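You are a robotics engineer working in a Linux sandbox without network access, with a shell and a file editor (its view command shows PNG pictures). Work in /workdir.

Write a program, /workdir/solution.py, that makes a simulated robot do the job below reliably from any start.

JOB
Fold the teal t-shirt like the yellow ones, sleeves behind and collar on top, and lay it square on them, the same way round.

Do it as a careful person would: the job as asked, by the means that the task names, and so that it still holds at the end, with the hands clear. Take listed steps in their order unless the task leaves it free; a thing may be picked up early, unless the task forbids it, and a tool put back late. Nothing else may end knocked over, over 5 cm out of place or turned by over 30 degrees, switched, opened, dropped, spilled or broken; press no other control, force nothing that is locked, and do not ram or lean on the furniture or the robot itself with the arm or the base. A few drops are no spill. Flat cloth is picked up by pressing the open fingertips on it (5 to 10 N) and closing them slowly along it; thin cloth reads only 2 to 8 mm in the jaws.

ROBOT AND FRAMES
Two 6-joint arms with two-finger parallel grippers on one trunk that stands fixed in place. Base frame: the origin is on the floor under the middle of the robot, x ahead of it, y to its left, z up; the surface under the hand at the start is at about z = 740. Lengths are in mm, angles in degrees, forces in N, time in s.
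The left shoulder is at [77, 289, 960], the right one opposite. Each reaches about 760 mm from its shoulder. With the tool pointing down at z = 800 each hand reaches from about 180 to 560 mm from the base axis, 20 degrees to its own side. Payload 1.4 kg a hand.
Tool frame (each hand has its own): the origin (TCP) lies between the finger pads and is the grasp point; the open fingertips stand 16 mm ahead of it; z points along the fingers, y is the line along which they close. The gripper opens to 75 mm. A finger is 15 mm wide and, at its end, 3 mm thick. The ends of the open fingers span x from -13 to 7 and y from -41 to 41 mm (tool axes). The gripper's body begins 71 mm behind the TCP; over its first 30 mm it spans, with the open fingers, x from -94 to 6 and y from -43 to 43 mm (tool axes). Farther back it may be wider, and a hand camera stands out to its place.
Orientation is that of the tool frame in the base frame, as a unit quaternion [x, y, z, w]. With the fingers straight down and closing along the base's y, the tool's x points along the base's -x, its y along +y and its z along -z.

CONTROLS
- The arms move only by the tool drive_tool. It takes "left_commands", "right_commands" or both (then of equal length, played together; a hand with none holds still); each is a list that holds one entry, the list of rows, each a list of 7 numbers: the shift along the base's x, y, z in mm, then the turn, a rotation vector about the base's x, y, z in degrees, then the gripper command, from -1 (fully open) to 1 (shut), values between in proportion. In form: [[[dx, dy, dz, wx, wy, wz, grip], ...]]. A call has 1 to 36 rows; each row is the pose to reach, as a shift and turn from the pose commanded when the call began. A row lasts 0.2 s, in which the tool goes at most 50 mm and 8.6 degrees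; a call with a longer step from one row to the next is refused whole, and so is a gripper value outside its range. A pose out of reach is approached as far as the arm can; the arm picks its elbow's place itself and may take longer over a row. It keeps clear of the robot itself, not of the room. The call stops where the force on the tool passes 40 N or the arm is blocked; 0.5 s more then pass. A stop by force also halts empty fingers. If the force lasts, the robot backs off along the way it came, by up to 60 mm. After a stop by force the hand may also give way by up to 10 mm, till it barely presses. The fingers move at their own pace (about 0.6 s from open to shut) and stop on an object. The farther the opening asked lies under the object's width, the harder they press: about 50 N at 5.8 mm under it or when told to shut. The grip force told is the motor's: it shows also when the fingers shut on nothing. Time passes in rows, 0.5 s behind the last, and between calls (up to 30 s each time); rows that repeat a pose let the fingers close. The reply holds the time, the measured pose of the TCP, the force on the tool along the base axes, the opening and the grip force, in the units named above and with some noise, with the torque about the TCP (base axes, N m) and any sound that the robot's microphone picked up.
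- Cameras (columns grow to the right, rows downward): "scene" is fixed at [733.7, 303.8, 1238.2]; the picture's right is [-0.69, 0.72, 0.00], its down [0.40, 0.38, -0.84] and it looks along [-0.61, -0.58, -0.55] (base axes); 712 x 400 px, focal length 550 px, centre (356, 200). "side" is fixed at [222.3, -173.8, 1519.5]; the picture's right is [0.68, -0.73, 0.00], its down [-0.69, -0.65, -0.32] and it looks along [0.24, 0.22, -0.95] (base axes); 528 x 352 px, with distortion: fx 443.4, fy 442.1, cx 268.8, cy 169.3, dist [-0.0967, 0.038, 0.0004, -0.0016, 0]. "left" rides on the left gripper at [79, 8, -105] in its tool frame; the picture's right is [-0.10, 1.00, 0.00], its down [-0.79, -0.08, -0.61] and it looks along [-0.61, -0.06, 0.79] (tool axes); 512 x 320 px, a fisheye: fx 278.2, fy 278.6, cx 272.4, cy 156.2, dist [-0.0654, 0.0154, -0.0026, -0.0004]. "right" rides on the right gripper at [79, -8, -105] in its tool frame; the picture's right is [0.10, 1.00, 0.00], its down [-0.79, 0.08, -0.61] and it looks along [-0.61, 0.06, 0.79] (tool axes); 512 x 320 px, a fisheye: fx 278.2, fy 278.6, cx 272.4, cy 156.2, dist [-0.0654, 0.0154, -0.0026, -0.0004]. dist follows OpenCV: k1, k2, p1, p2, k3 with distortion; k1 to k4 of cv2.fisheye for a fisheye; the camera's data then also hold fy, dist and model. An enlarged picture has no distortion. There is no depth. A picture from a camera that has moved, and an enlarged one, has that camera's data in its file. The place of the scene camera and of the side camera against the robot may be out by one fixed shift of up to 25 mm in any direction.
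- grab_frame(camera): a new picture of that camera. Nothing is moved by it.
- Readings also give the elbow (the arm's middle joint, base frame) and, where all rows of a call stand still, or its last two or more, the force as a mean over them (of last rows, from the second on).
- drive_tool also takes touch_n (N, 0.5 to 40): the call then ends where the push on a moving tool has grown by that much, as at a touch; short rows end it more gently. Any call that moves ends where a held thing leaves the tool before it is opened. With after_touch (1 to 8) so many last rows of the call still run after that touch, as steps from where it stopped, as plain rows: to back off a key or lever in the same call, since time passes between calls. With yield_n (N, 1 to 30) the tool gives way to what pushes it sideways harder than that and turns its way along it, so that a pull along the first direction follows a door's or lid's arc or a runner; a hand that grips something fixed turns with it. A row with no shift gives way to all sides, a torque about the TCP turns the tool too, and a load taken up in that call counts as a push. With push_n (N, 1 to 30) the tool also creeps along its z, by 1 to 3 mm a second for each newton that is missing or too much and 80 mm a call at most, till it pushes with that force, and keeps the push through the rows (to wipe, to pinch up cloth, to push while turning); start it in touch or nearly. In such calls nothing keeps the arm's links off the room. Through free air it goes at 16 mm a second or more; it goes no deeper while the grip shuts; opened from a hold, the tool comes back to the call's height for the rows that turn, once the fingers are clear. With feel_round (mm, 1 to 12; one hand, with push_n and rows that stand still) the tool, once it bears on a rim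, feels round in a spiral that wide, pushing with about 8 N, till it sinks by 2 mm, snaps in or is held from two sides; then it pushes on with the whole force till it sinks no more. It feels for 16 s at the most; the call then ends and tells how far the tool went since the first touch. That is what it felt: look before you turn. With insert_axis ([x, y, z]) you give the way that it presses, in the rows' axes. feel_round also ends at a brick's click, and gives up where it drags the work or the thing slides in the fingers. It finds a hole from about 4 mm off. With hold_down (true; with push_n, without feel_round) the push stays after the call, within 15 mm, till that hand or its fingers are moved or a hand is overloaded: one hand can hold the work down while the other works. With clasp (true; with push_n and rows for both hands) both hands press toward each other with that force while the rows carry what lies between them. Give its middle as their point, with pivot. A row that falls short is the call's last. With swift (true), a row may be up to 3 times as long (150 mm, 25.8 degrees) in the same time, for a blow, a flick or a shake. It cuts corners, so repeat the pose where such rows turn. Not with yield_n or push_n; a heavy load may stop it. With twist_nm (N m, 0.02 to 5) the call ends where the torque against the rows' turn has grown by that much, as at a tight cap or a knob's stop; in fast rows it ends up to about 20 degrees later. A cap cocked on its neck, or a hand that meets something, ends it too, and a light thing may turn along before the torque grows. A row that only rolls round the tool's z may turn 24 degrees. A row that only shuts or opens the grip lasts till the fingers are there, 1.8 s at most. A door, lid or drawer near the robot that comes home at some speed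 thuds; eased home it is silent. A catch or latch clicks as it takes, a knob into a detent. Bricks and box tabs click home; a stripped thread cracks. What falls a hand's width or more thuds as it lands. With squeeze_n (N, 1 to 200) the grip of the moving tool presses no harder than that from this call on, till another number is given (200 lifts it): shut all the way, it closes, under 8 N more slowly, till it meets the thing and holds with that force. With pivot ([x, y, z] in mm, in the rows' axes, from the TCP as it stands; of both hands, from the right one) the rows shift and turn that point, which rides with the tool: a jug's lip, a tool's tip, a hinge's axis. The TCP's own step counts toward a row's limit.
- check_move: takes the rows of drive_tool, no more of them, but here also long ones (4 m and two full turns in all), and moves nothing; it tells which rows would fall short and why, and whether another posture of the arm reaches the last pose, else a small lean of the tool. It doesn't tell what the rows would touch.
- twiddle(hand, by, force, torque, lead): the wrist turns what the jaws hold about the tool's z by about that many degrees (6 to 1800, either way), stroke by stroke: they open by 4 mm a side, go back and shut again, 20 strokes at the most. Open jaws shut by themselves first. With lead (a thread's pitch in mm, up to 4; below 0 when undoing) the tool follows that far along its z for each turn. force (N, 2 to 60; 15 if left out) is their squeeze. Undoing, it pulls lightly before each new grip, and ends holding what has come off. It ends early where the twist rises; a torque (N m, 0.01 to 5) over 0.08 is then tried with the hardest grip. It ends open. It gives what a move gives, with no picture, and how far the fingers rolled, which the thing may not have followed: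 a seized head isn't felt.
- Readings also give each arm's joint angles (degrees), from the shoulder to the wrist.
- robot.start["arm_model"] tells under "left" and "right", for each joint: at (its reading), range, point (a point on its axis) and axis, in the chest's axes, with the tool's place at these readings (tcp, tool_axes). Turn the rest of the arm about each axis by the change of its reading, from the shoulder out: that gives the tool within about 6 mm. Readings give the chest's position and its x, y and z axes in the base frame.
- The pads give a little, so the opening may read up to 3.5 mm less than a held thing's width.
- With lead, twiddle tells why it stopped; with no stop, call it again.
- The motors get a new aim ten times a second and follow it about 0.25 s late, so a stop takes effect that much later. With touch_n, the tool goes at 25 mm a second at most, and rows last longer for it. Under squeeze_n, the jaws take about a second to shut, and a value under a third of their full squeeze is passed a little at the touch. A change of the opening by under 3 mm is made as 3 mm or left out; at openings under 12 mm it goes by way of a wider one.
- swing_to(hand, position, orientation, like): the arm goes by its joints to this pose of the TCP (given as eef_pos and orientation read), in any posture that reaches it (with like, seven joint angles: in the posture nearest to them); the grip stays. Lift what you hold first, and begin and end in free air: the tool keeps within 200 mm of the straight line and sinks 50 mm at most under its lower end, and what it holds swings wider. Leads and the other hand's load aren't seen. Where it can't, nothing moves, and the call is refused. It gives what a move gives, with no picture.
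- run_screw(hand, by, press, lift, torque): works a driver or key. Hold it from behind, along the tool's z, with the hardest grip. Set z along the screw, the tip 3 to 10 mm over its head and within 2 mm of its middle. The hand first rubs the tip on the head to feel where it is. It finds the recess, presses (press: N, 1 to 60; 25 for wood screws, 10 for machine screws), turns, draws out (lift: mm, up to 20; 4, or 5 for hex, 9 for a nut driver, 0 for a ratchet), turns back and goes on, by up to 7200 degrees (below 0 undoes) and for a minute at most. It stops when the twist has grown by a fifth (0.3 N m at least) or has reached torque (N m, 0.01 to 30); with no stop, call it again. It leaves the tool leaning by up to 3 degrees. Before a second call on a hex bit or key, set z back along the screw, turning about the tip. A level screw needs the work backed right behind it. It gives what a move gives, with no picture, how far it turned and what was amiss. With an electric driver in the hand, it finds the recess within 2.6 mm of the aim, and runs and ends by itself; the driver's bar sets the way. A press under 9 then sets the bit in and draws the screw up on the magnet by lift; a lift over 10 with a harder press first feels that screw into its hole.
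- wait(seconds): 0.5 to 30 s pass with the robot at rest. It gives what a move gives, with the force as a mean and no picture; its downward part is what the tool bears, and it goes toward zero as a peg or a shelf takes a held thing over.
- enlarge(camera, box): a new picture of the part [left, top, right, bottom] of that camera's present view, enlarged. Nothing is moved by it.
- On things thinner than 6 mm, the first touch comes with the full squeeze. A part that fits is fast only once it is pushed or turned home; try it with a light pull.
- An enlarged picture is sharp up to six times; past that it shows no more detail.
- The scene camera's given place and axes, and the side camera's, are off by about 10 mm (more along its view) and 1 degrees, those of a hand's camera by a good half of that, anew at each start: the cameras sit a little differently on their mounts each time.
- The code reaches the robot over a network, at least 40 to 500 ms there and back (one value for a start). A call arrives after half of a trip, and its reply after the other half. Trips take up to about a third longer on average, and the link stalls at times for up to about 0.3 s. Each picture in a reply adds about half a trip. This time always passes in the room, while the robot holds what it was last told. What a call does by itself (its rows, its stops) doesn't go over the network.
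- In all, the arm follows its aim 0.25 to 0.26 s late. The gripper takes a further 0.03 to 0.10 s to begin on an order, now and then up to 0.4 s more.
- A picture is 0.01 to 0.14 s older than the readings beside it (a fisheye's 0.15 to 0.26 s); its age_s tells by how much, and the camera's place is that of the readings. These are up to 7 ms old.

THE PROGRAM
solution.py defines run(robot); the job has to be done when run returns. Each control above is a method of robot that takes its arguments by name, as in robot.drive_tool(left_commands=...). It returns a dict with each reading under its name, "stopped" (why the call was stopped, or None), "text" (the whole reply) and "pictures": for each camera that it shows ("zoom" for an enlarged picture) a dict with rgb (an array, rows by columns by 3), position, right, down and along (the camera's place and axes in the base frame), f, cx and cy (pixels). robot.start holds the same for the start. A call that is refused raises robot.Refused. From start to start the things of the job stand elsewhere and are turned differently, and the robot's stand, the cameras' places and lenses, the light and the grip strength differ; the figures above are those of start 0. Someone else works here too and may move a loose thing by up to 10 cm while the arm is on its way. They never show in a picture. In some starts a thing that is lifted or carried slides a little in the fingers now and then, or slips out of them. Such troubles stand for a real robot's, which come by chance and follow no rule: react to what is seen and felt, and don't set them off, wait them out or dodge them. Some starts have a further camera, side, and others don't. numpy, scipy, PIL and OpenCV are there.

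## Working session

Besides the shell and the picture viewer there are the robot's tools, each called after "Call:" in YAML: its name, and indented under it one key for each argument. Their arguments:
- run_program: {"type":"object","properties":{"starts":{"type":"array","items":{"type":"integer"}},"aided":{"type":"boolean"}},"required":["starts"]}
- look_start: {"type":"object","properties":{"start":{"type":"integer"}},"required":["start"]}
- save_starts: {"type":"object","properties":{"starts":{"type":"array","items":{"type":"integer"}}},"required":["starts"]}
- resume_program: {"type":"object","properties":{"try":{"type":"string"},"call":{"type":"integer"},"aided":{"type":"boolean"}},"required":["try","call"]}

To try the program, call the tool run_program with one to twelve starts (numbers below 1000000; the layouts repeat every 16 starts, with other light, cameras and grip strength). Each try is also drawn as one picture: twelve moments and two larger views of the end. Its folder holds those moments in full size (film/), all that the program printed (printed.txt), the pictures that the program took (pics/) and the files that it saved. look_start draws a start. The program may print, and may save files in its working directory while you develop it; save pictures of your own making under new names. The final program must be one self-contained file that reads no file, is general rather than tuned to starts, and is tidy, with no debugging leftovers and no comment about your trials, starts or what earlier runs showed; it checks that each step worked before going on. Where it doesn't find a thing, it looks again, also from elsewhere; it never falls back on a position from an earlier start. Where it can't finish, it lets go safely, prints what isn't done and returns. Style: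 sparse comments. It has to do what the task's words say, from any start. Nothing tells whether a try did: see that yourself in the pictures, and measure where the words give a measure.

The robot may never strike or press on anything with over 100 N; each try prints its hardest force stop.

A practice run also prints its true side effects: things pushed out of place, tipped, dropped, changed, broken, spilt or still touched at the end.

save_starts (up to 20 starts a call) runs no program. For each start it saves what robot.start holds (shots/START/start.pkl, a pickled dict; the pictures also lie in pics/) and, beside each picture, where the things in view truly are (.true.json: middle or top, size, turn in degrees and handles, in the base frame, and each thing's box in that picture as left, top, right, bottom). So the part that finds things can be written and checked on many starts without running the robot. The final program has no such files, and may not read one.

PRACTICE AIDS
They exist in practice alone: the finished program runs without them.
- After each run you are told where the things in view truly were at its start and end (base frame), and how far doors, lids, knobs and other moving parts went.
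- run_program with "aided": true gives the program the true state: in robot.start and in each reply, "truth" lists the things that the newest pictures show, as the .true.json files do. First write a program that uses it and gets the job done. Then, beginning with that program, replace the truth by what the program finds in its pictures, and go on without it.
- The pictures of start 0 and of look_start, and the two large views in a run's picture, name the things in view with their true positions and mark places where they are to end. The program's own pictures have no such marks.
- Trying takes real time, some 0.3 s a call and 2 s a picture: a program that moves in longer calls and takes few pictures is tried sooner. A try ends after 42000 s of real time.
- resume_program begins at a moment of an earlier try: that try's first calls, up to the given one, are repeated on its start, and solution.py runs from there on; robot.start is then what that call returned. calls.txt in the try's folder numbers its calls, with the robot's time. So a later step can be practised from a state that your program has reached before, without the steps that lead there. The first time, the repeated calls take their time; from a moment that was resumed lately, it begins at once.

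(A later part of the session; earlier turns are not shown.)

View /tmp/m1.png

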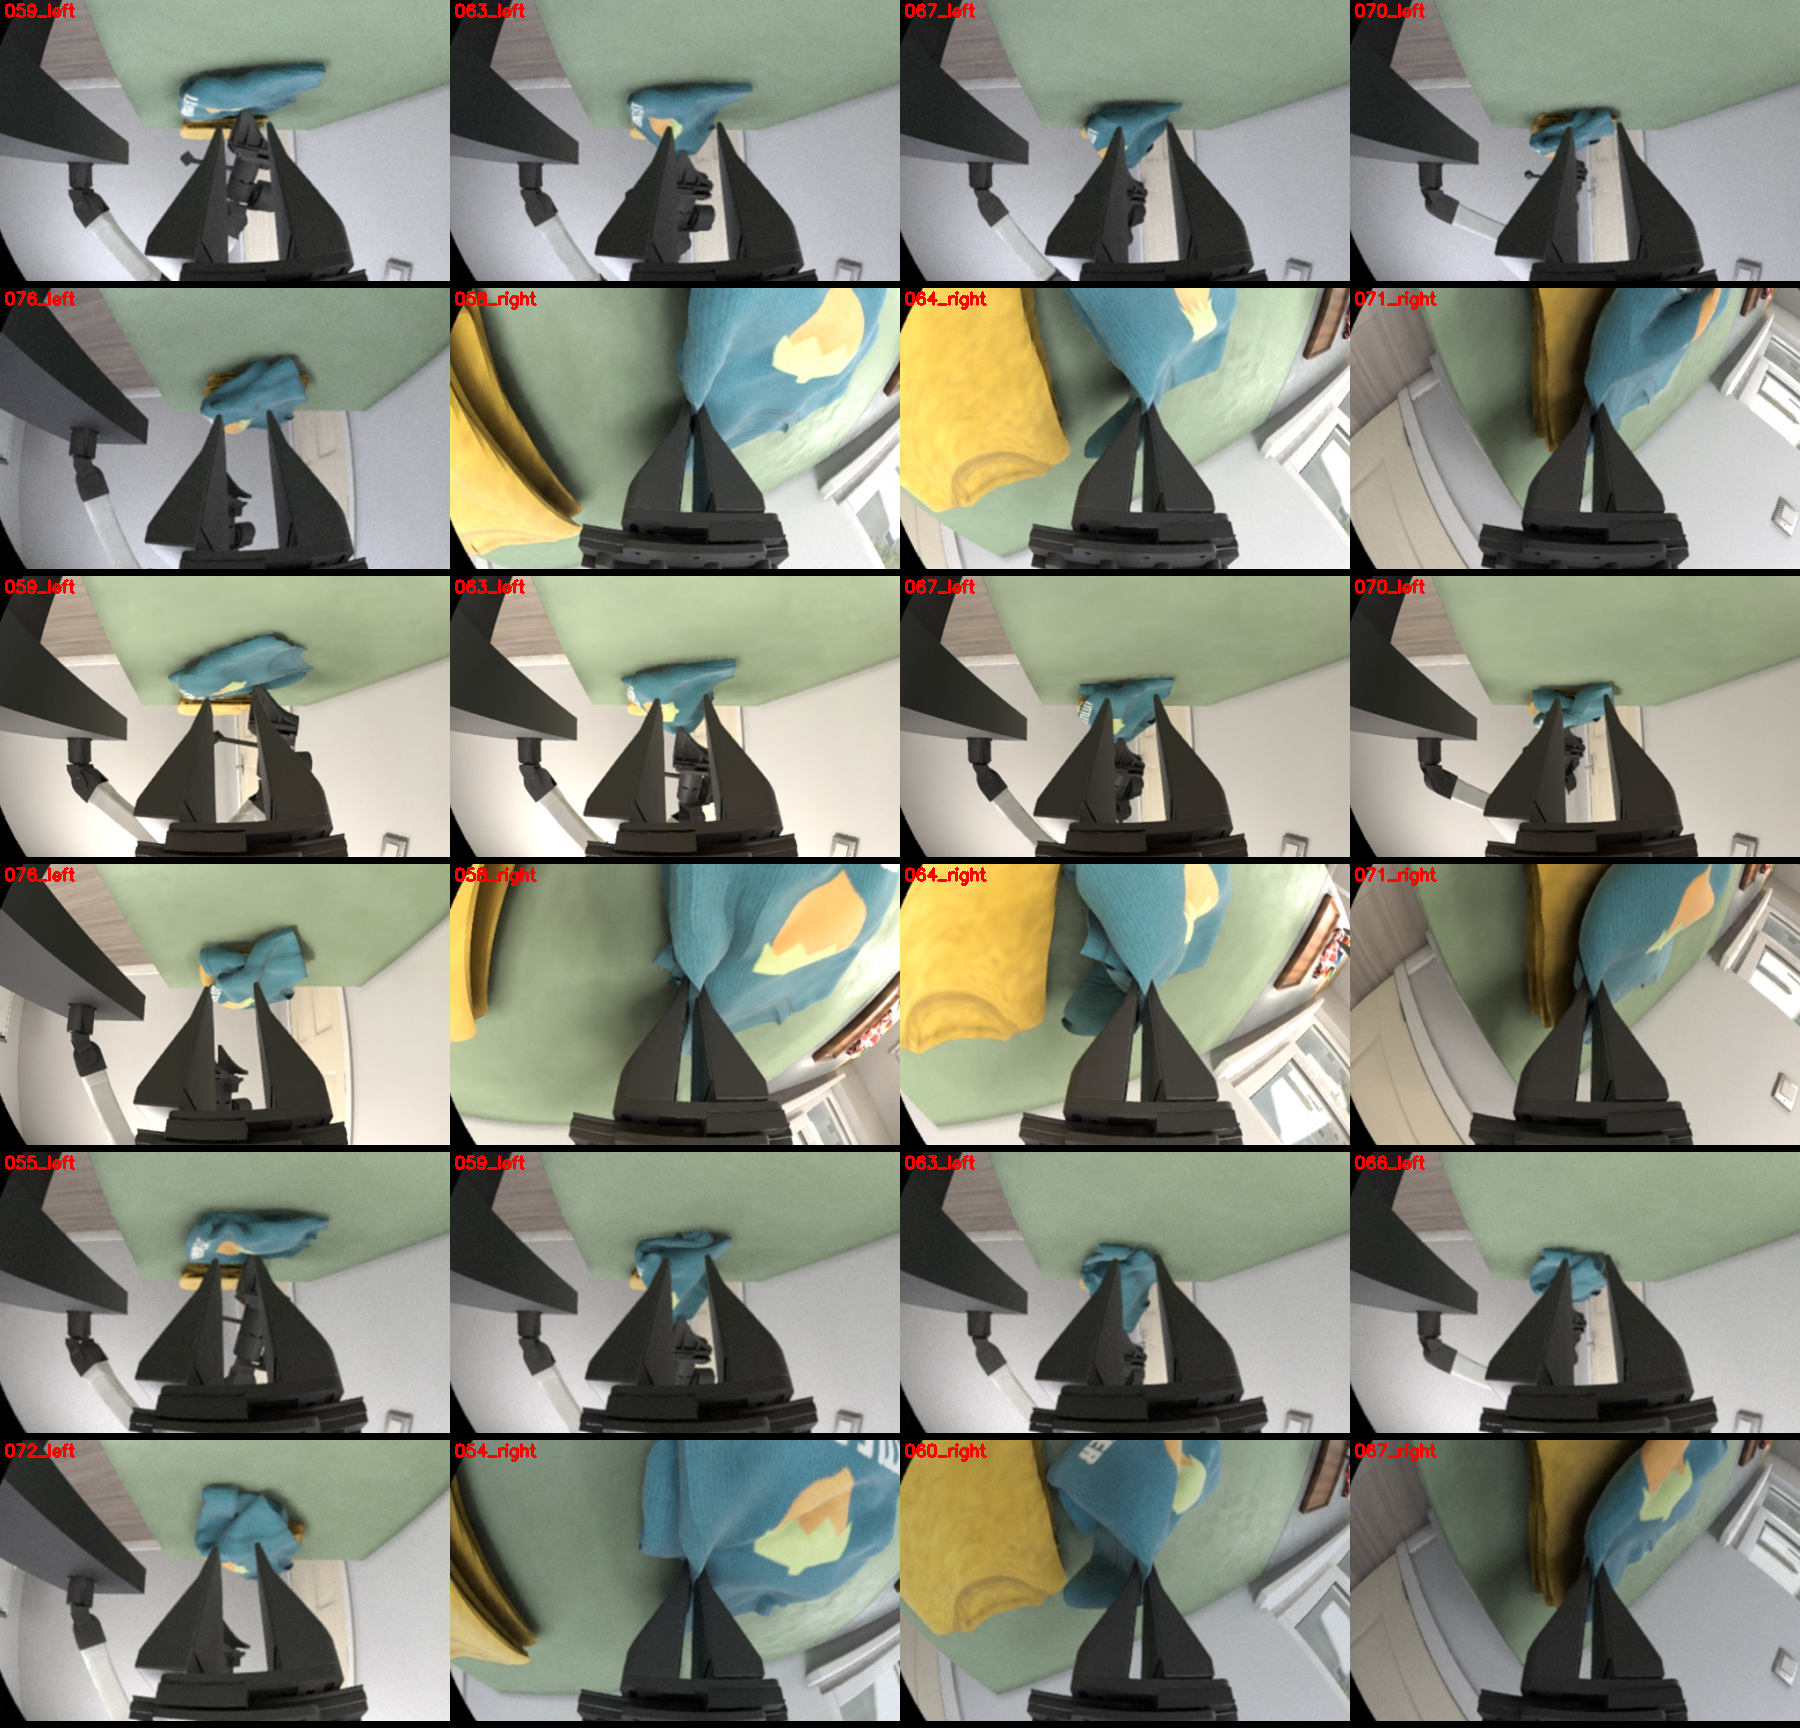

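```bash
cd /workdir; ls; ls dev runs | head -120; cat dev/lib1.py
```

```text
dev
pics
runs
shots
solution.py
start0
dev:
cam.py
dry.py
e1.py
e2.py
e3.py
e4.py
kin.py
lib0.py
lib1.py
mont.py
tops.py

runs:
002_start1
003_start1
005_start1
005_start177
005_start33
005_start49
005_start81
006_start1
006_start161
006_start17
006_start177
006_start33
006_start49
006_start65
006_start81
007_start1
007_start113
007_start129
007_start145
007_start161
007_start17
007_start177
007_start33
007_start49
007_start65
007_start81
007_start97
import numpy as np, cv2, time, json
from scipy.spatial.transform import Rotation as Rot
DOWN=Rot.from_matrix(np.diag([-1.,1,-1]))
HS=('left','right'); TIP=np.array([0,0,16.]); TZ=740.
def rx(a): return Rot.from_euler('x',a,degrees=True)
def ry(a): return Rot.from_euler('y',a,degrees=True)
def rz(a): return Rot.from_euler('z',a,degrees=True)
def ori(yaw=0,tilt=0,roll=0): return rz(yaw)*ry(-tilt)*DOWN*rz(roll)
def gcmd(w): return float(np.clip(1-w/37.5,-1,1))
class Arm:
    def __init__(s, m, chest):
        keep=[0,1,3,4,5,6]
        s.at=np.array(m['at'])[keep]; s.rng=np.array(m['range'])[keep]+[3,-3]; s.rng[2,0]=20
        s.pt=np.array(m['point'])[keep]+chest; s.ax=np.array(m['axis'])[keep]
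        s.ax/=np.linalg.norm(s.ax,axis=1)[:,None]
        s.tcp=np.array(m['tcp'])+chest; s.R=Rot.from_matrix(np.array(m['tool_axes']).T).as_matrix()
    def fk(s,q):
        R=np.eye(3); t=np.zeros(3); P=[];A=[]
        for i in range(6):
            P.append(R@s.pt[i]+t); A.append(R@s.ax[i])
            r=cv2.Rodrigues(s.ax[i]*np.radians(q[i]-s.at[i]))[0]
            t=t+R@(s.pt[i]-r@s.pt[i]); R=R@r
        return R@s.tcp+t,R@s.R,np.array(P),np.array(A)
    def ik(s,p,R,q=None,it=40):
        q=s.at.copy() if q is None else q.copy(); R=R.as_matrix()
        for _ in range(it):
            pp,RR,P,A=s.fk(q)
            e=np.r_[p-pp,200*cv2.Rodrigues(R@RR.T)[0].ravel()]
            if np.linalg.norm(e)<0.2: break
            J=np.vstack([np.cross(A,pp-P).T,200*A.T])
            d=np.degrees(np.linalg.solve(J.T@J+100*np.eye(6),J.T@e))
            d*=min(1,20/np.abs(d).max())
            q=np.clip(q+d,s.rng[:,0],s.rng[:,1])
        return q,np.linalg.norm(e)
    def lean(s,tip,R):
        d=np.asarray(tip,float)-s.pt[0]; ax=np.array([d[1],-d[0],0]); ax/=np.linalg.norm(ax)
        for a in range(0,80,3):
            R2=Rot.from_rotvec(ax*a,degrees=True)*R
            if s.ik(tip-R2.apply(TIP),R2)[1]<1: return R2
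        print('UNREACHABLE',tip); return R
class Bot:
    def __init__(s,robot,model=None):
        s.r=robot; s.st=robot.start; s.t0=time.time(); s.n=0
        s.grip={h:(gcmd(s.st[h+'_gripper_width']) if s.st[h+'_gripper_width']>15 else 1.) for h in HS}
        s.arm={h:Arm((model or s.st['arm_model'])[h],np.array([0,0,960.])) for h in HS}
        s.cmd={h:(s.pos(h),s.rot(h)) for h in HS}
    def pos(s,h): return np.array(s.st[h+'_eef_pos'])
    def rot(s,h): return Rot.from_quat(s.st[h+'_orientation'])
    def tip(s,h): return s.pos(h)+s.rot(h).apply(TIP)
    def ctip(s,h): return s.cmd[h][0]+s.cmd[h][1].apply(TIP)
    def log(s,tag):
        print(f"[{s.n}] {tag} t={s.st['t']} real={time.time()-s.t0:.0f} {s.st['stopped'] or ''}", *[f"\n     {h[0]} tip={s.tip(h).round().tolist()} err={(s.tip(h)-s.ctip(h)).round().tolist()} {(s.rot(h)*s.cmd[h][1].inv()).as_rotvec(degrees=True).round().tolist()} F={s.st[h+'_contact_force']} w={s.st[h+'_gripper_width']}" for h in HS],flush=True)
    def play(s,seq,tag='',**kw):
        """seq: hand -> list of (tip, rot, grip)"""
        N=len(next(iter(seq.values())))
        for a in range(0,N,36):
            rows={}
            for h,v in seq.items():
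                p0,R0=s.cmd[h]
                rows[h+'_commands']=[[[float(x) for x in (*(p-R.apply(TIP)-p0),*(R*R0.inv()).as_rotvec(degrees=True),g)] for p,R,g in v[a:a+36]]]
                p,R,g=v[a:a+36][-1]; s.cmd[h]=(p-R.apply(TIP),R); s.grip[h]=g
            s.st=s.r.drive_tool(**rows,**kw); s.n+=1; s.log(tag)
            if s.st['stopped']:
                for h in seq: s.cmd[h]=(s.pos(h),s.rot(h))
                return False
        return True
    def path(s,goals,step=30,tag='',lean=True,**kw):
        """goals: hand -> list of (tip, rot or None[, grip[, rows]])"""
        k=len(next(iter(goals.values()))); cur={h:(s.ctip(h),s.cmd[h][1],s.grip[h]) for h in goals}; seq={h:[] for h in goals}
        for i in range(k):
            nx={}; n=1
            for h in goals:
                g=goals[h][i]; p=np.array(g[0],float); R=cur[h][1] if g[1] is None else g[1]
                if lean and g[1] is not None: R=s.arm[h].lean(p,R)
                nx[h]=(p,R,g[2] if len(g)>2 and g[2] is not None else cur[h][2])
                n=max(n,g[3] if len(g)>3 else 1,int(np.ceil(max(np.linalg.norm(p-cur[h][0])/step,np.degrees((R*cur[h][1].inv()).magnitude())/8.3))))
            for h in goals:
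                d=(nx[h][1]*cur[h][1].inv()).as_rotvec()
                for j in range(1,n+1): seq[h].append((cur[h][0]+(nx[h][0]-cur[h][0])*j/n,Rot.from_rotvec(d*j/n)*cur[h][1],cur[h][2]+(nx[h][2]-cur[h][2])*j/n))
            cur=nx
        return s.play(seq,tag,**kw)
    def go(s,step=45,tag='go',**g): return s.path({h:[v] for h,v in g.items()},step,tag)
    def pinch(s,hands,force=7,wait=4,close=5):
        seq={h:[(s.ctip(h),s.cmd[h][1],g) for g in [s.grip[h]]*wait+list(np.linspace(s.grip[h],1,close+1)[1:])] for h in hands}
        s.play(seq,'pinch',push_n=force,insert_axis=[0,0,-1])
        for h in hands:
            p,R=s.cmd[h]; s.cmd[h]=(np.array([p[0],p[1],s.pos(h)[2]-10]),R)
    def shot(s,*cams):
        out=[]
        for c in cams:
            r=s.r.grab_frame(camera=c); s.n+=1; out.append(r['pictures'][c]); s.truth=r.get('truth',[])
        for t in s.truth:
            if 'teal' in t['name']: print('   truth',json.dumps({k:v for k,v in t.items() if k not in('box','name','corners')}).replace('.0','').replace(' ',''))
        return out
def variant(robot):
    return {392:1,161:17,675:33,236:49,594:65,203:81,153:97,289:113,487:129,214:145,115:161,479:177}.get(round(float(robot.start['pictures']['scene']['position'][0])))
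```

```bash
cd /workdir; cat dev/e4.py; cat dev/dry.py; cat dev/cam.py; cat dev/mont.py dev/tops.py
```

```text
import sys
TPL={'hl':(0,166.5),'hr':(0,-166.5),'sr':(346,-252),'sl':(346,252),'neck':(434,0)}
def snap(b,*cams):
    for c in cams:
        r=b.r.grab_frame(camera=c); b.n+=1
        for t in r.get('truth',[]):
            if 'teal' in t['name']: b.teal=t
    if not b.dry: print(f'   [{b.n}] truth',json.dumps({k:v for k,v in b.teal.items() if k not in('box','name','corners')}).replace('.0','').replace(' ',''),flush=True)
def pts(b):
    t=b.teal; c=np.array(t['own_corners'])[:,:2]; return dict(hl=c[0],hr=c[1],sr=c[2],sl=c[3],neck=np.array(t['neck'][:2]))
def mk(o,a): return (lambda u,v,z=0:np.r_[o,TZ]+rz(a).apply([u,v,z])),a
def frame(b,keys,exp):
    if b.dry: return mk(np.array(exp[:2]),exp[2])
    P=pts(b); A=np.array([complex(*TPL[k]) for k in keys]); B=np.array([complex(*P[k]) for k in keys])
    r=((B-B.mean())*np.conj(A-A.mean())).sum(); r/=abs(r); o=B.mean()-r*A.mean()
    return mk(np.array([o.real,o.imag]),np.degrees(np.angle(r)))
def strip(b,exp):
    if b.dry: return mk(np.array(exp[:2]),exp[2])
    P=pts(b); d=P['neck']-(P['hl']+P['hr'])/2; d/=np.linalg.norm(d)
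    return mk(P['neck']-434*d,np.degrees(np.arctan2(d[1],d[0])))
def pack(b,exp):
    if b.dry: return mk(np.array(exp[:2]),exp[2])
    n=np.array(b.teal['neck'][:2]); d=n-b.teal['centre'][:2]; d/=np.linalg.norm(d)
    return mk(n-93*d,np.degrees(np.arctan2(d[1],d[0])))
def release(b,hs=HS,w=25,up=100,back=40):
    Z=lambda k:b.cmd[k][1].apply([0,0,1])
    b.path({k:[(b.ctip(k)-2*Z(k),None,gcmd(w),1),(b.ctip(k)-5*Z(k),None,None,2),(b.ctip(k)-back*Z(k),None),(b.ctip(k)-back*Z(k)+[0,0,up-back],b.cmd[k][1])] for k in hs},45,'release')
def look(b,c,both=True):
    g=dict(right=([c[0]-40,min(c[1]-170,-230),960],ori(75,8)))
    if both: g['left']=([c[0]-40,max(c[1]+190,120),960],ori(-75,8))
    b.go(**g); snap(b,'scene','side','left','right')
def pinch(b,P,R,op,depth=12,shift=(0,0,0),n=5,top=3):
    b.path({k:[(P[k]+[0,0,50],R[k],gcmd(op)),(P[k]+[0,0,12],R[k],None,2),(P[k]+[0,0,top-depth],None,None,3)] for k in P},45,'press')
    b.path({k:[(b.ctip(k)+shift,None,1.,n),(b.ctip(k)+shift,None,1.,1)] for k in P},45,'pinch')
def turn(b):
    C=np.array([472,-15,TZ]); C2=np.array([465,20,TZ])
    D={'left':np.array([110,115,0]),'right':np.array([-120,-115,0])}
    R=lambda k,a:ori(-35+a,22*max(0,1-a/45)) if k=='left' else ori(-35+a,25*max(0,a/45-1))
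    b.path({k:[(C+D[k]+[0,0,50],R(k,0),-1),(C+D[k]+[0,0,6],R(k,0),None,2)] for k in HS},45,'approach')
    b.path({k:[(C+D[k]+[0,0,-8],None,None,2)]+[(C+(C2-C)*a/94+rz(a).apply(D[k])+[0,0,-8],R(k,a)) for a in np.linspace(0,94,13)[1:]]+[(C2+rz(94).apply(D[k])+[0,0,-8],None),(C2+rz(94).apply(D[k])+[0,0,80],R(k,94))] for k in HS},30,'turn')
    snap(b,'left')
def nearfold(b,op,u0,u1,lean,W):
    F,a=frame(b,list(TPL),(470,-214,90)); P={'left':F(u1,W),'right':F(u0,W)}; R={'left':ori(a-180),'right':ori(a)}
    pinch(b,P,R,op,shift=(0,0,-1))
    Q=lambda k,x,z:np.array([x,20+(u1-229+3 if k=='left' else u0-229-3),TZ+z]); R={'left':ry(-lean)*ori(-90),'right':ry(-lean)*ori(90)}
    b.path({k:[(P[k]+[15,0,35],None),(Q(k,450,170),R[k]),(Q(k,420,125),None),(Q(k,365,70),None),(Q(k,322,27),None),(Q(k,295,12),None)] for k in HS},25,'fold')
    release(b); snap(b,'left')
def farfold(b,op,u0,u1,H,lean,extra,W):
    F,a=frame(b,['hr','sr','neck'],(375,-210,90)); U={'left':u1,'right':u0}; R={'left':ori(a-180),'right':ori(a)}
    s=op/2; pinch(b,{k:F(U[k],-W) for k in HS},R,op,shift=F(0,s)-F(0,0))
    v0=-W+op/2; Q=lambda k,d,z:F(U[k]+(3 if k=='left' else -3),v0+d,z)
    L=lambda k,f:Rot.from_rotvec((F(1,0)-F(0,0))*lean*f,degrees=True)*R[k]
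    b.path({k:[(Q(k,8,30),None),(Q(k,50,80),None),(Q(k,H-35,H),R[k]),(Q(k,H-70,H-30),None),(Q(k,35,70),L(k,.7)),(Q(k,-3-extra/2,27),L(k,1)),(Q(k,-12-extra,12),None)] for k in HS},23,'fold')
    release(b); look(b,(400,20))
def tent(b,H,op,trail=None):
    F,a=strip(b,(397,-215,90)); U=215; L=195
    b.go(left=([330,330,880],ori(-75,35)))
    pinch(b,{'right':F(U,0)},{'right':ori(a-90)},op,14,shift=(0,0,-1),top=6,n=6)
    T=lambda s,z,l:(F(U-s,0,z),rz(a-90)*rx(l)*ori(0))
    s0=-110; e=s0+L-H+40; f=e+np.sqrt(L*L-H*H)+30
    b.path({'right':[T(-10,30,0),T(s0*.6,H*.7,10),T(s0,H,20)]},22,'lift'); snap(b,'scene','left')
    b.path({'right':[T(e+30,H,25)]},22,'roll'); snap(b,'scene','left')
    b.path({'right':[T(f,H,30)]},22,'roll'); snap(b,'scene','left','right')
    if trail is None:
        r=f-np.sqrt(L*L-H*H)
        b.path({'right':[T(r+np.sqrt(L*L-z*z)+5,z,l) for z,l in((H*.7,35),(H*.4,45),(18,45))]},22,'lay')
        release(b,['right'],w=35); return
    ell=np.sqrt(200**2-H*H); Z=np.array([423+70,-389,0]); g=[]
    g.append(([Z[0]+trail*.6-20,-250,TZ+H+20],rz(10)*rx(25)*ori(0)))
    for th in (0,15,30,45,60,75,90):
        g.append((Z+[0,trail,0]+rz(-th).apply([trail,-ell,0])+[0,0,782+H-10],rz(-th)*rx(25)*ori(0)))
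    b.path({'right':g,'left':[([400,330-50*i,880],ori(-85,45)) for i in range(len(g))]},25,'trail'); snap(b,'scene','left')
    b.path({'right':[([x,-389,782+z],rz(-90)*rx(l)*ori(0)) for x,z,l in((345,H*.55,35),(325,40,45),(322,18,45))]},22,'lay')
    release(b,['right'],w=35,up=130); final(b)
def final(b):
    b.go(right=([330,-560,1000],ori(60,15)),left=([380,-20,930],ori(-85,35))); snap(b,'scene','side','left','right')
def turnpack(b,mode,exp):
    F,a=pack(b,exp); C=F(0,0); C2=np.array([423,-389+189+75,TZ])
    if mode==1: D={'right':np.zeros(3)}; Y={'right':-20}; op=75
    else: D={'left':np.array([70,65,0]),'right':np.array([-70,-65,0])}; Y={'left':-110,'right':20}; op=20
    S=lambda k,f,z:(C+(C2-C)*f+rz(a*(1-f)).apply(D[k])+[0,0,z],ori(Y[k]+a*(1-f),0 if mode==1 else 15))
    b.path({k:[(*S(k,0,60),gcmd(op)),(*S(k,0,20),None,2)] for k in D},45,'approach')
    b.path({k:[(*S(k,0,-2),None,2)]+[S(k,f,-2) for f in np.linspace(0,1.02,13)[1:]]+[S(k,1.02,-2),S(k,1.02,80)] for k in D},30,'turn')
    look(b,C2)
def drag(b,op,l0,h,l1,exp):
    F,a=pack(b,exp); G,_=mk(np.array([423,-389]),0)
    b.go(left=([330,120,860],ori(-70,45)))
    v=-113+op/2; R=lambda l,aa:rz(aa)*rx(l)*ori(0,14); dz=op/2*np.sin(np.radians(l0))
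    pinch(b,{'right':F(-4,v)},{'right':R(l0,a)},op,12,shift=(0,0,-1),top=dz,n=6); snap(b,'right','left')
    b.path({'right':[(F(0,v,30),None),(F(0,v-10,h*.75),R(l0+10,a)),(G(0,130,h),R(30,a/2))]},20,'lift'); snap(b,'scene','left','right')
    b.path({'right':[(G(0,20,h+15),R(35,0))]},20,'drag'); snap(b,'scene','left')
    b.path({'right':[(G(0,-50,(h+15+60)/2),R(l1,0)),(G(0,-80,62),R(l1,0))]},20,'drag'); snap(b,'scene','left','right')
    release(b,['right'],w=50,up=130); final(b)
def turnback(b,a2,C2):
    F,a=strip(b,(397,-215,90)); C=F(229,0); C2=np.r_[C2,TZ]
    D={'left':np.array([130,45,0]),'right':np.array([-130,-45,0])}
    R=lambda k,t:ori(t-80,20*max(0,1-t/45)) if k=='left' else ori(t)
    A=lambda f:a+(a2-a)*f
    S=lambda k,f,z:(C+(C2-C)*f+rz(A(f)).apply(D[k])+[0,0,z],R(k,A(f)))
    b.path({k:[(*S(k,0,50),-1),(*S(k,0,10),None,2)] for k in HS},45,'approach')
    b.path({k:[(*S(k,0,-4),None,2)]+[S(k,f,-4) for f in np.linspace(0,1,11)[1:]]+[S(k,1,-4),S(k,1,80)] for k in HS},30,'turn')
    snap(b,'left')
    return strip(b,(*(C2-rz(a2).apply([229,0,0]))[:2],a2))
def tent2(b,H,op):
    F,a=turnback(b,27,(480,10)); U=215; L=195; V={'left':62,'right':-62}; sg={'left':-90,'right':90}
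    pinch(b,{k:F(U,V[k]) for k in HS},{k:ori(a+sg[k],25) for k in HS},op,12,shift=(0,0,-1),top=6,n=6)
    def T(k,s,z,l,aa): return (F(U-s,0,z)+rz(aa).apply([0,V[k]*1.05,0]),rz(aa)*ry(-l)*ori(sg[k],25))
    s0=-125; e=s0+L-H+40; f=e+np.sqrt(L*L-H*H)+20; r=f-np.sqrt(L*L-H*H)
    b.path({k:[T(k,-10,30,0,a),T(k,s0*.6,H*.7,20,a),T(k,s0,H,35,a),T(k,e+30,H,30,a),T(k,f,H,30,a)] for k in HS},22,'roll'); snap(b,'scene','left')
    b.path({k:[T(k,r+np.sqrt(L*L-z*z)+5,z,l,a) for z,l in((H*.7,25),(H*.4,20),(18,15))] for k in HS},22,'lay')
    release(b,w=30)
    return (*F(U-r-195+110,0)[:2],a)
def slay(b,end,H):
    F,a=turnback(b,40,(440,20) if end=='hem' else (420,0)); V={'left':66,'right':-66}
    if end=='hem': U=lambda s:30+s; t0=0; t1=0
    else: U=lambda s:400-s; t0=35; t1=20
    pinch(b,{k:F(U(0)-t0*.3,V[k]) for k in HS},{k:ori(a,t0) for k in HS},50,12,shift=(0,0,-1),top=6)
    T=lambda k,s,z:(F(U(s),V[k],z),rz(a)*rx(-V[k]/8)*ori(0,0 if end=='hem' else t0*max(0,1-s/300)))
    e=400-H+40; f=e+np.sqrt(400**2-H*H)-10
    b.path({k:[T(k,5,40),T(k,30,H),T(k,e+60,H),T(k,f,H)] for k in HS},28,'roll'); snap(b,'scene','side','left')
    b.path({k:[T(k,e+225,190),T(k,e+130,140),T(k,e+50,60),T(k,e+25,20)] for k in HS},25,'lay')
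    release(b,w=30)
def push(b):
    R=ori(75,15)
    b.path({'right':[([410,-520,860],R,-1),([410,-520,750],R)]},40,'down')
    b.path({'right':[([410,-440,750],None)]},10,'push')
    b.path({'right':[([410,-480,750],None),([410,-480,860],R)]},30,'up')
    print(b.r.grab_frame(camera='scene').get('truth'))
def run(robot):
    b=Bot(robot); V=variant(robot); b.dry=type(robot).__name__=='Fake'; b.teal=[t for t in robot.start['truth'] if 'teal' in t['name']][0]
    if not b.dry: sys.stdout=open('log.txt','w')
    mode,H,op,tm,T4,W={1:('t',130,65,1,(60,12,100,45),92),17:('t',160,65,2,(70,12,130,45),88),33:('t',185,65,1,(60,25,100,45),88),
      49:('t',100,65,1,(50,12,80,45),88),65:('t',145,50,2,(60,0,110,30),85),81:('t',150,75,1,(70,20,100,45),88),
      97:('tr',150,65,30,0,88),113:('tr',125,65,90,0,88),129:('2',135,65,1,(60,12,100,55),88),145:('2',170,65,2,(60,12,140,45),88),
      161:('neck',300,0,0,0,85),177:('hem',280,0,0,0,88)}[V]
    turn(b); nearfold(b,48,30,402,30,W); farfold(b,48,30,402,170,8,10,W)
    if mode=='tr': return tent(b,H,op,tm)
    if mode in('neck','hem'): slay(b,mode,H); look(b,(420,0)); return push(b) if mode=='hem' else None
    if mode=='t': tent(b,H,op); exp=(397,-70,90)
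    else: exp=tent2(b,H,op)
    look(b,exp); turnpack(b,tm,exp); drag(b,*T4,(423,-125,0))
import sys, pickle, json, glob, numpy as np, importlib.util
from scipy.spatial.transform import Rotation as Rot
sys.path.insert(0,'/workdir/dev')
import lib1
def seg(a,b,r):
    n=max(2,int(np.linalg.norm(b-a)/15)); return np.c_[np.linspace(a,b,n),np.full(n,r)]
def body(arm,q):
    p,R,P,A=arm.fk(q); T=lambda *v:p+R@np.array(v,float)
    return {'upper':seg(P[1],P[2],45),'fore':seg(P[2],P[3],38),'wrist':np.vstack([seg(P[3],P[4],38),seg(P[4],P[5],35),seg(P[5],T(-44,0,-90),33)]),
     'grip':np.vstack([seg(T(x,-30,-86),T(x,30,-86),17) for x in(-80,-44,-8)]+[seg(T(-3,0,-70),T(-3,0,0),12)]),'cam':seg(T(-20,0,-125),T(88,0,-115),16)}
class Fake:
    class Refused(Exception): pass
    def __init__(s,i):
        s.start=pickle.load(open(f'/workdir/shots/{i}/start.pkl','rb')); th={}
        for f in sorted(glob.glob(f'/workdir/shots/{i}/pics/*.true.json')):
            for t in json.load(open(f))['things']: th[(t['name'],tuple(t['centre']))]=t
        s.start['truth']=list(th.values()); s.st=dict(s.start)
        s.arm={h:lib1.Arm(s.start['arm_model'][h],np.array([0,0,960.])) for h in lib1.HS}
        for a in s.arm.values(): a.rng=a.rng+[-3,3]; a.rng[2,0]=5
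        s.q={h:s.arm[h].at.copy() for h in lib1.HS}
        s.c={h:(np.array(s.st[h+'_eef_pos']),Rot.from_quat(s.st[h+'_orientation'])) for h in lib1.HS}
    def drive_tool(s,left_commands=None,right_commands=None,**kw):
        cm={h:np.array(c[0]) for h,c in(('left',left_commands),('right',right_commands)) if c}
        n=len(next(iter(cm.values()))); assert n<=36; worst=(1e9,); err=0; low=1e9; plate=1e9
        for c in cm.values():
            d=np.diff(np.vstack([np.zeros(7),c]),axis=0); assert np.linalg.norm(d[:,:3],axis=1).max()<=(150 if kw.get('swift') else 50)
        for i in range(n):
            for h,c in cm.items():
                s.q[h],e=s.arm[h].ik(s.c[h][0]+c[i,:3],Rot.from_rotvec(c[i,3:6],degrees=True)*s.c[h][1],s.q[h]); err=max(err,e)
            B={h:body(s.arm[h],s.q[h]) for h in lib1.HS}
            for a,u in B['left'].items():
                for b,v in B['right'].items():
                    d=(np.linalg.norm(u[:,None,:3]-v[None,:,:3],axis=2)-u[:,None,3]-v[None,:,3]).min(); worst=min(worst,(round(d),a,b,i))
            for h in B:
                u=np.vstack([B[h]['cam'],B[h]['wrist']]); low=min(low,(u[:,2]-u[:,3]).min()-740)
                plate=min(plate,(np.maximum(u[:,0]-150,u[:,2]-850)-u[:,3]).min())
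        for h,c in cm.items():
            p=s.c[h][0]+c[-1,:3]; R=Rot.from_rotvec(c[-1,3:6],degrees=True)*s.c[h][1]
            s.st[h+'_eef_pos']=p.tolist(); s.st[h+'_orientation']=R.as_quat().tolist(); s.st[h+'_gripper_width']=max(4,37.5*(1-c[-1,6]))
            s.c[h]=(p-[0,0,10*('push_n' in kw)],R)
        s.st['t']=round(s.st['t']+0.2*n+0.8,1)
        if err>3 or worst[0]<15 or plate<15 or low<10: print(f'DRY t={s.st["t"]} rows={n} ikerr={err:.0f} gap={worst} low={low:.0f} plate={plate:.0f} qL={s.q["left"].round()} qR={s.q["right"].round()}')
        return dict(s.st)
    def grab_frame(s,camera): s.st['t']+=0.4; return dict(s.st)
    def wait(s,seconds): s.st['t']+=seconds; return dict(s.st)
if __name__=='__main__':
    sp=importlib.util.spec_from_file_location('sol','/workdir/solution.py'); m=importlib.util.module_from_spec(sp); sp.loader.exec_module(m)
    m.Bot.log=lambda s,tag:print('     ',tag,end=' ^\n') if 0 else None
    for i in sys.argv[1:]: print('== start',i); f=Fake(int(i)); m.run(f); print('   total',round(f.st['t']))
import numpy as np, cv2, json, pickle
def load(path):
    p=json.load(open(path[:-4]+'.json')); p={k:(np.array(v) if isinstance(v,list) else v) for k,v in p.items()}
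    p['rgb']=cv2.imread(path)[...,::-1].copy(); return p
def project(p,X):
    d=np.asarray(X,float)-p['position']; x=d@p['right']; y=d@p['down']; z=d@p['along']
    k=p.get('dist')
    if p.get('model')=='fisheye':
        r=np.hypot(x,y)+1e-9; t=np.arctan2(r,z); td=t*(1+k[0]*t**2+k[1]*t**4+k[2]*t**6+k[3]*t**8); a=x*td/r; b=y*td/r; ok=t<1.25
    else:
        ok=z>1; z=np.maximum(z,1); a=x/z; b=y/z
        if k is not None:
            r2=a*a+b*b; g=1+k[0]*r2+k[1]*r2**2+k[4]*r2**3; ok&=r2<1
            a,b=a*g+2*k[2]*a*b+k[3]*(r2+2*a*a), b*g+k[2]*(r2+2*b*b)+2*k[3]*a*b
    uv=np.stack([p['cx']+p['f']*a,p['cy']+p.get('fy',p['f'])*b],-1); uv[~ok]=-1e4
    return uv
def top(p,z=742,x0=100,x1=900,y0=-700,y1=500,s=1.0):
    xs=np.arange(x1,x0,-1/s); ys=np.arange(y1,y0,-1/s)
    X=np.stack([*np.meshgrid(xs,ys,indexing='ij'),np.full((len(xs),len(ys)),z)],-1)
    uv=project(p,X).astype(np.float32)-0.5
    return cv2.remap(p['rgb'],uv[...,0],uv[...,1],cv2.INTER_CUBIC)
def grid(im,x0=100,x1=900,y0=-700,y1=500,s=1.0,step=50):
    im=im.copy()
    for x in range(-(-x0//step)*step,x1,step):
        for y in range(-(-y0//step)*step,y1,step): cv2.circle(im,(int((y1-y)*s),int((x1-x)*s)),1,(255,0,0),-1)
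        cv2.putText(im,str(x),(0,int((x1-x)*s)+4),0,0.4,(255,0,0),1)
    for y in range(-(-y0//step)*step,y1,step): cv2.putText(im,str(y),(int((y1-y)*s)-12,12),0,0.4,(255,0,0),1)
    return im
import sys,cv2,numpy as np,os
out=sys.argv[1]; cols=int(sys.argv[2]); W=int(sys.argv[3]); ims=[]
for f in sys.argv[4:]:
    im=cv2.imread(f); h=int(W*0.64); s=min(W/im.shape[1],h/im.shape[0]); im=cv2.resize(im,None,fx=s,fy=s,interpolation=cv2.INTER_CUBIC if s>1 else cv2.INTER_AREA)
    c=np.zeros((h,W,3),np.uint8); c[:im.shape[0],:im.shape[1]]=im[:h,:W]; cv2.putText(c,os.path.basename(f)[:-4],(4,16),0,0.55,(0,0,255),2); ims.append(c)
while len(ims)%cols: ims.append(ims[0]*0)
cv2.imwrite(out,np.vstack([np.hstack(ims[i:i+cols]) for i in range(0,len(ims),cols)]))
import sys,os; sys.path.insert(0,'/workdir/dev')
from cam import *
out=sys.argv[1]; cols=int(sys.argv[2]); z,x0,x1,y0,y1=map(int,sys.argv[3].split(',')[:5]); s=float(sys.argv[3].split(',')[5]); ims=[]
for f in sys.argv[4:]:
    a=grid(top(load(f),z,x0,x1,y0,y1,s),x0,x1,y0,y1,s); a=np.clip(a*(140/max(60,np.median(a[a>0]))),0,255).astype(np.uint8)
    cv2.putText(a,f.split('/')[-3].split('start')[-1]+' '+os.path.basename(f)[:-4],(40,30),0,0.6,(255,255,0),2); ims.append(a[...,::-1])
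while len(ims)%cols: ims.append(ims[0]*0)
cv2.imwrite(out,np.vstack([np.hstack(ims[i:i+cols]) for i in range(0,len(ims),cols)]))
```

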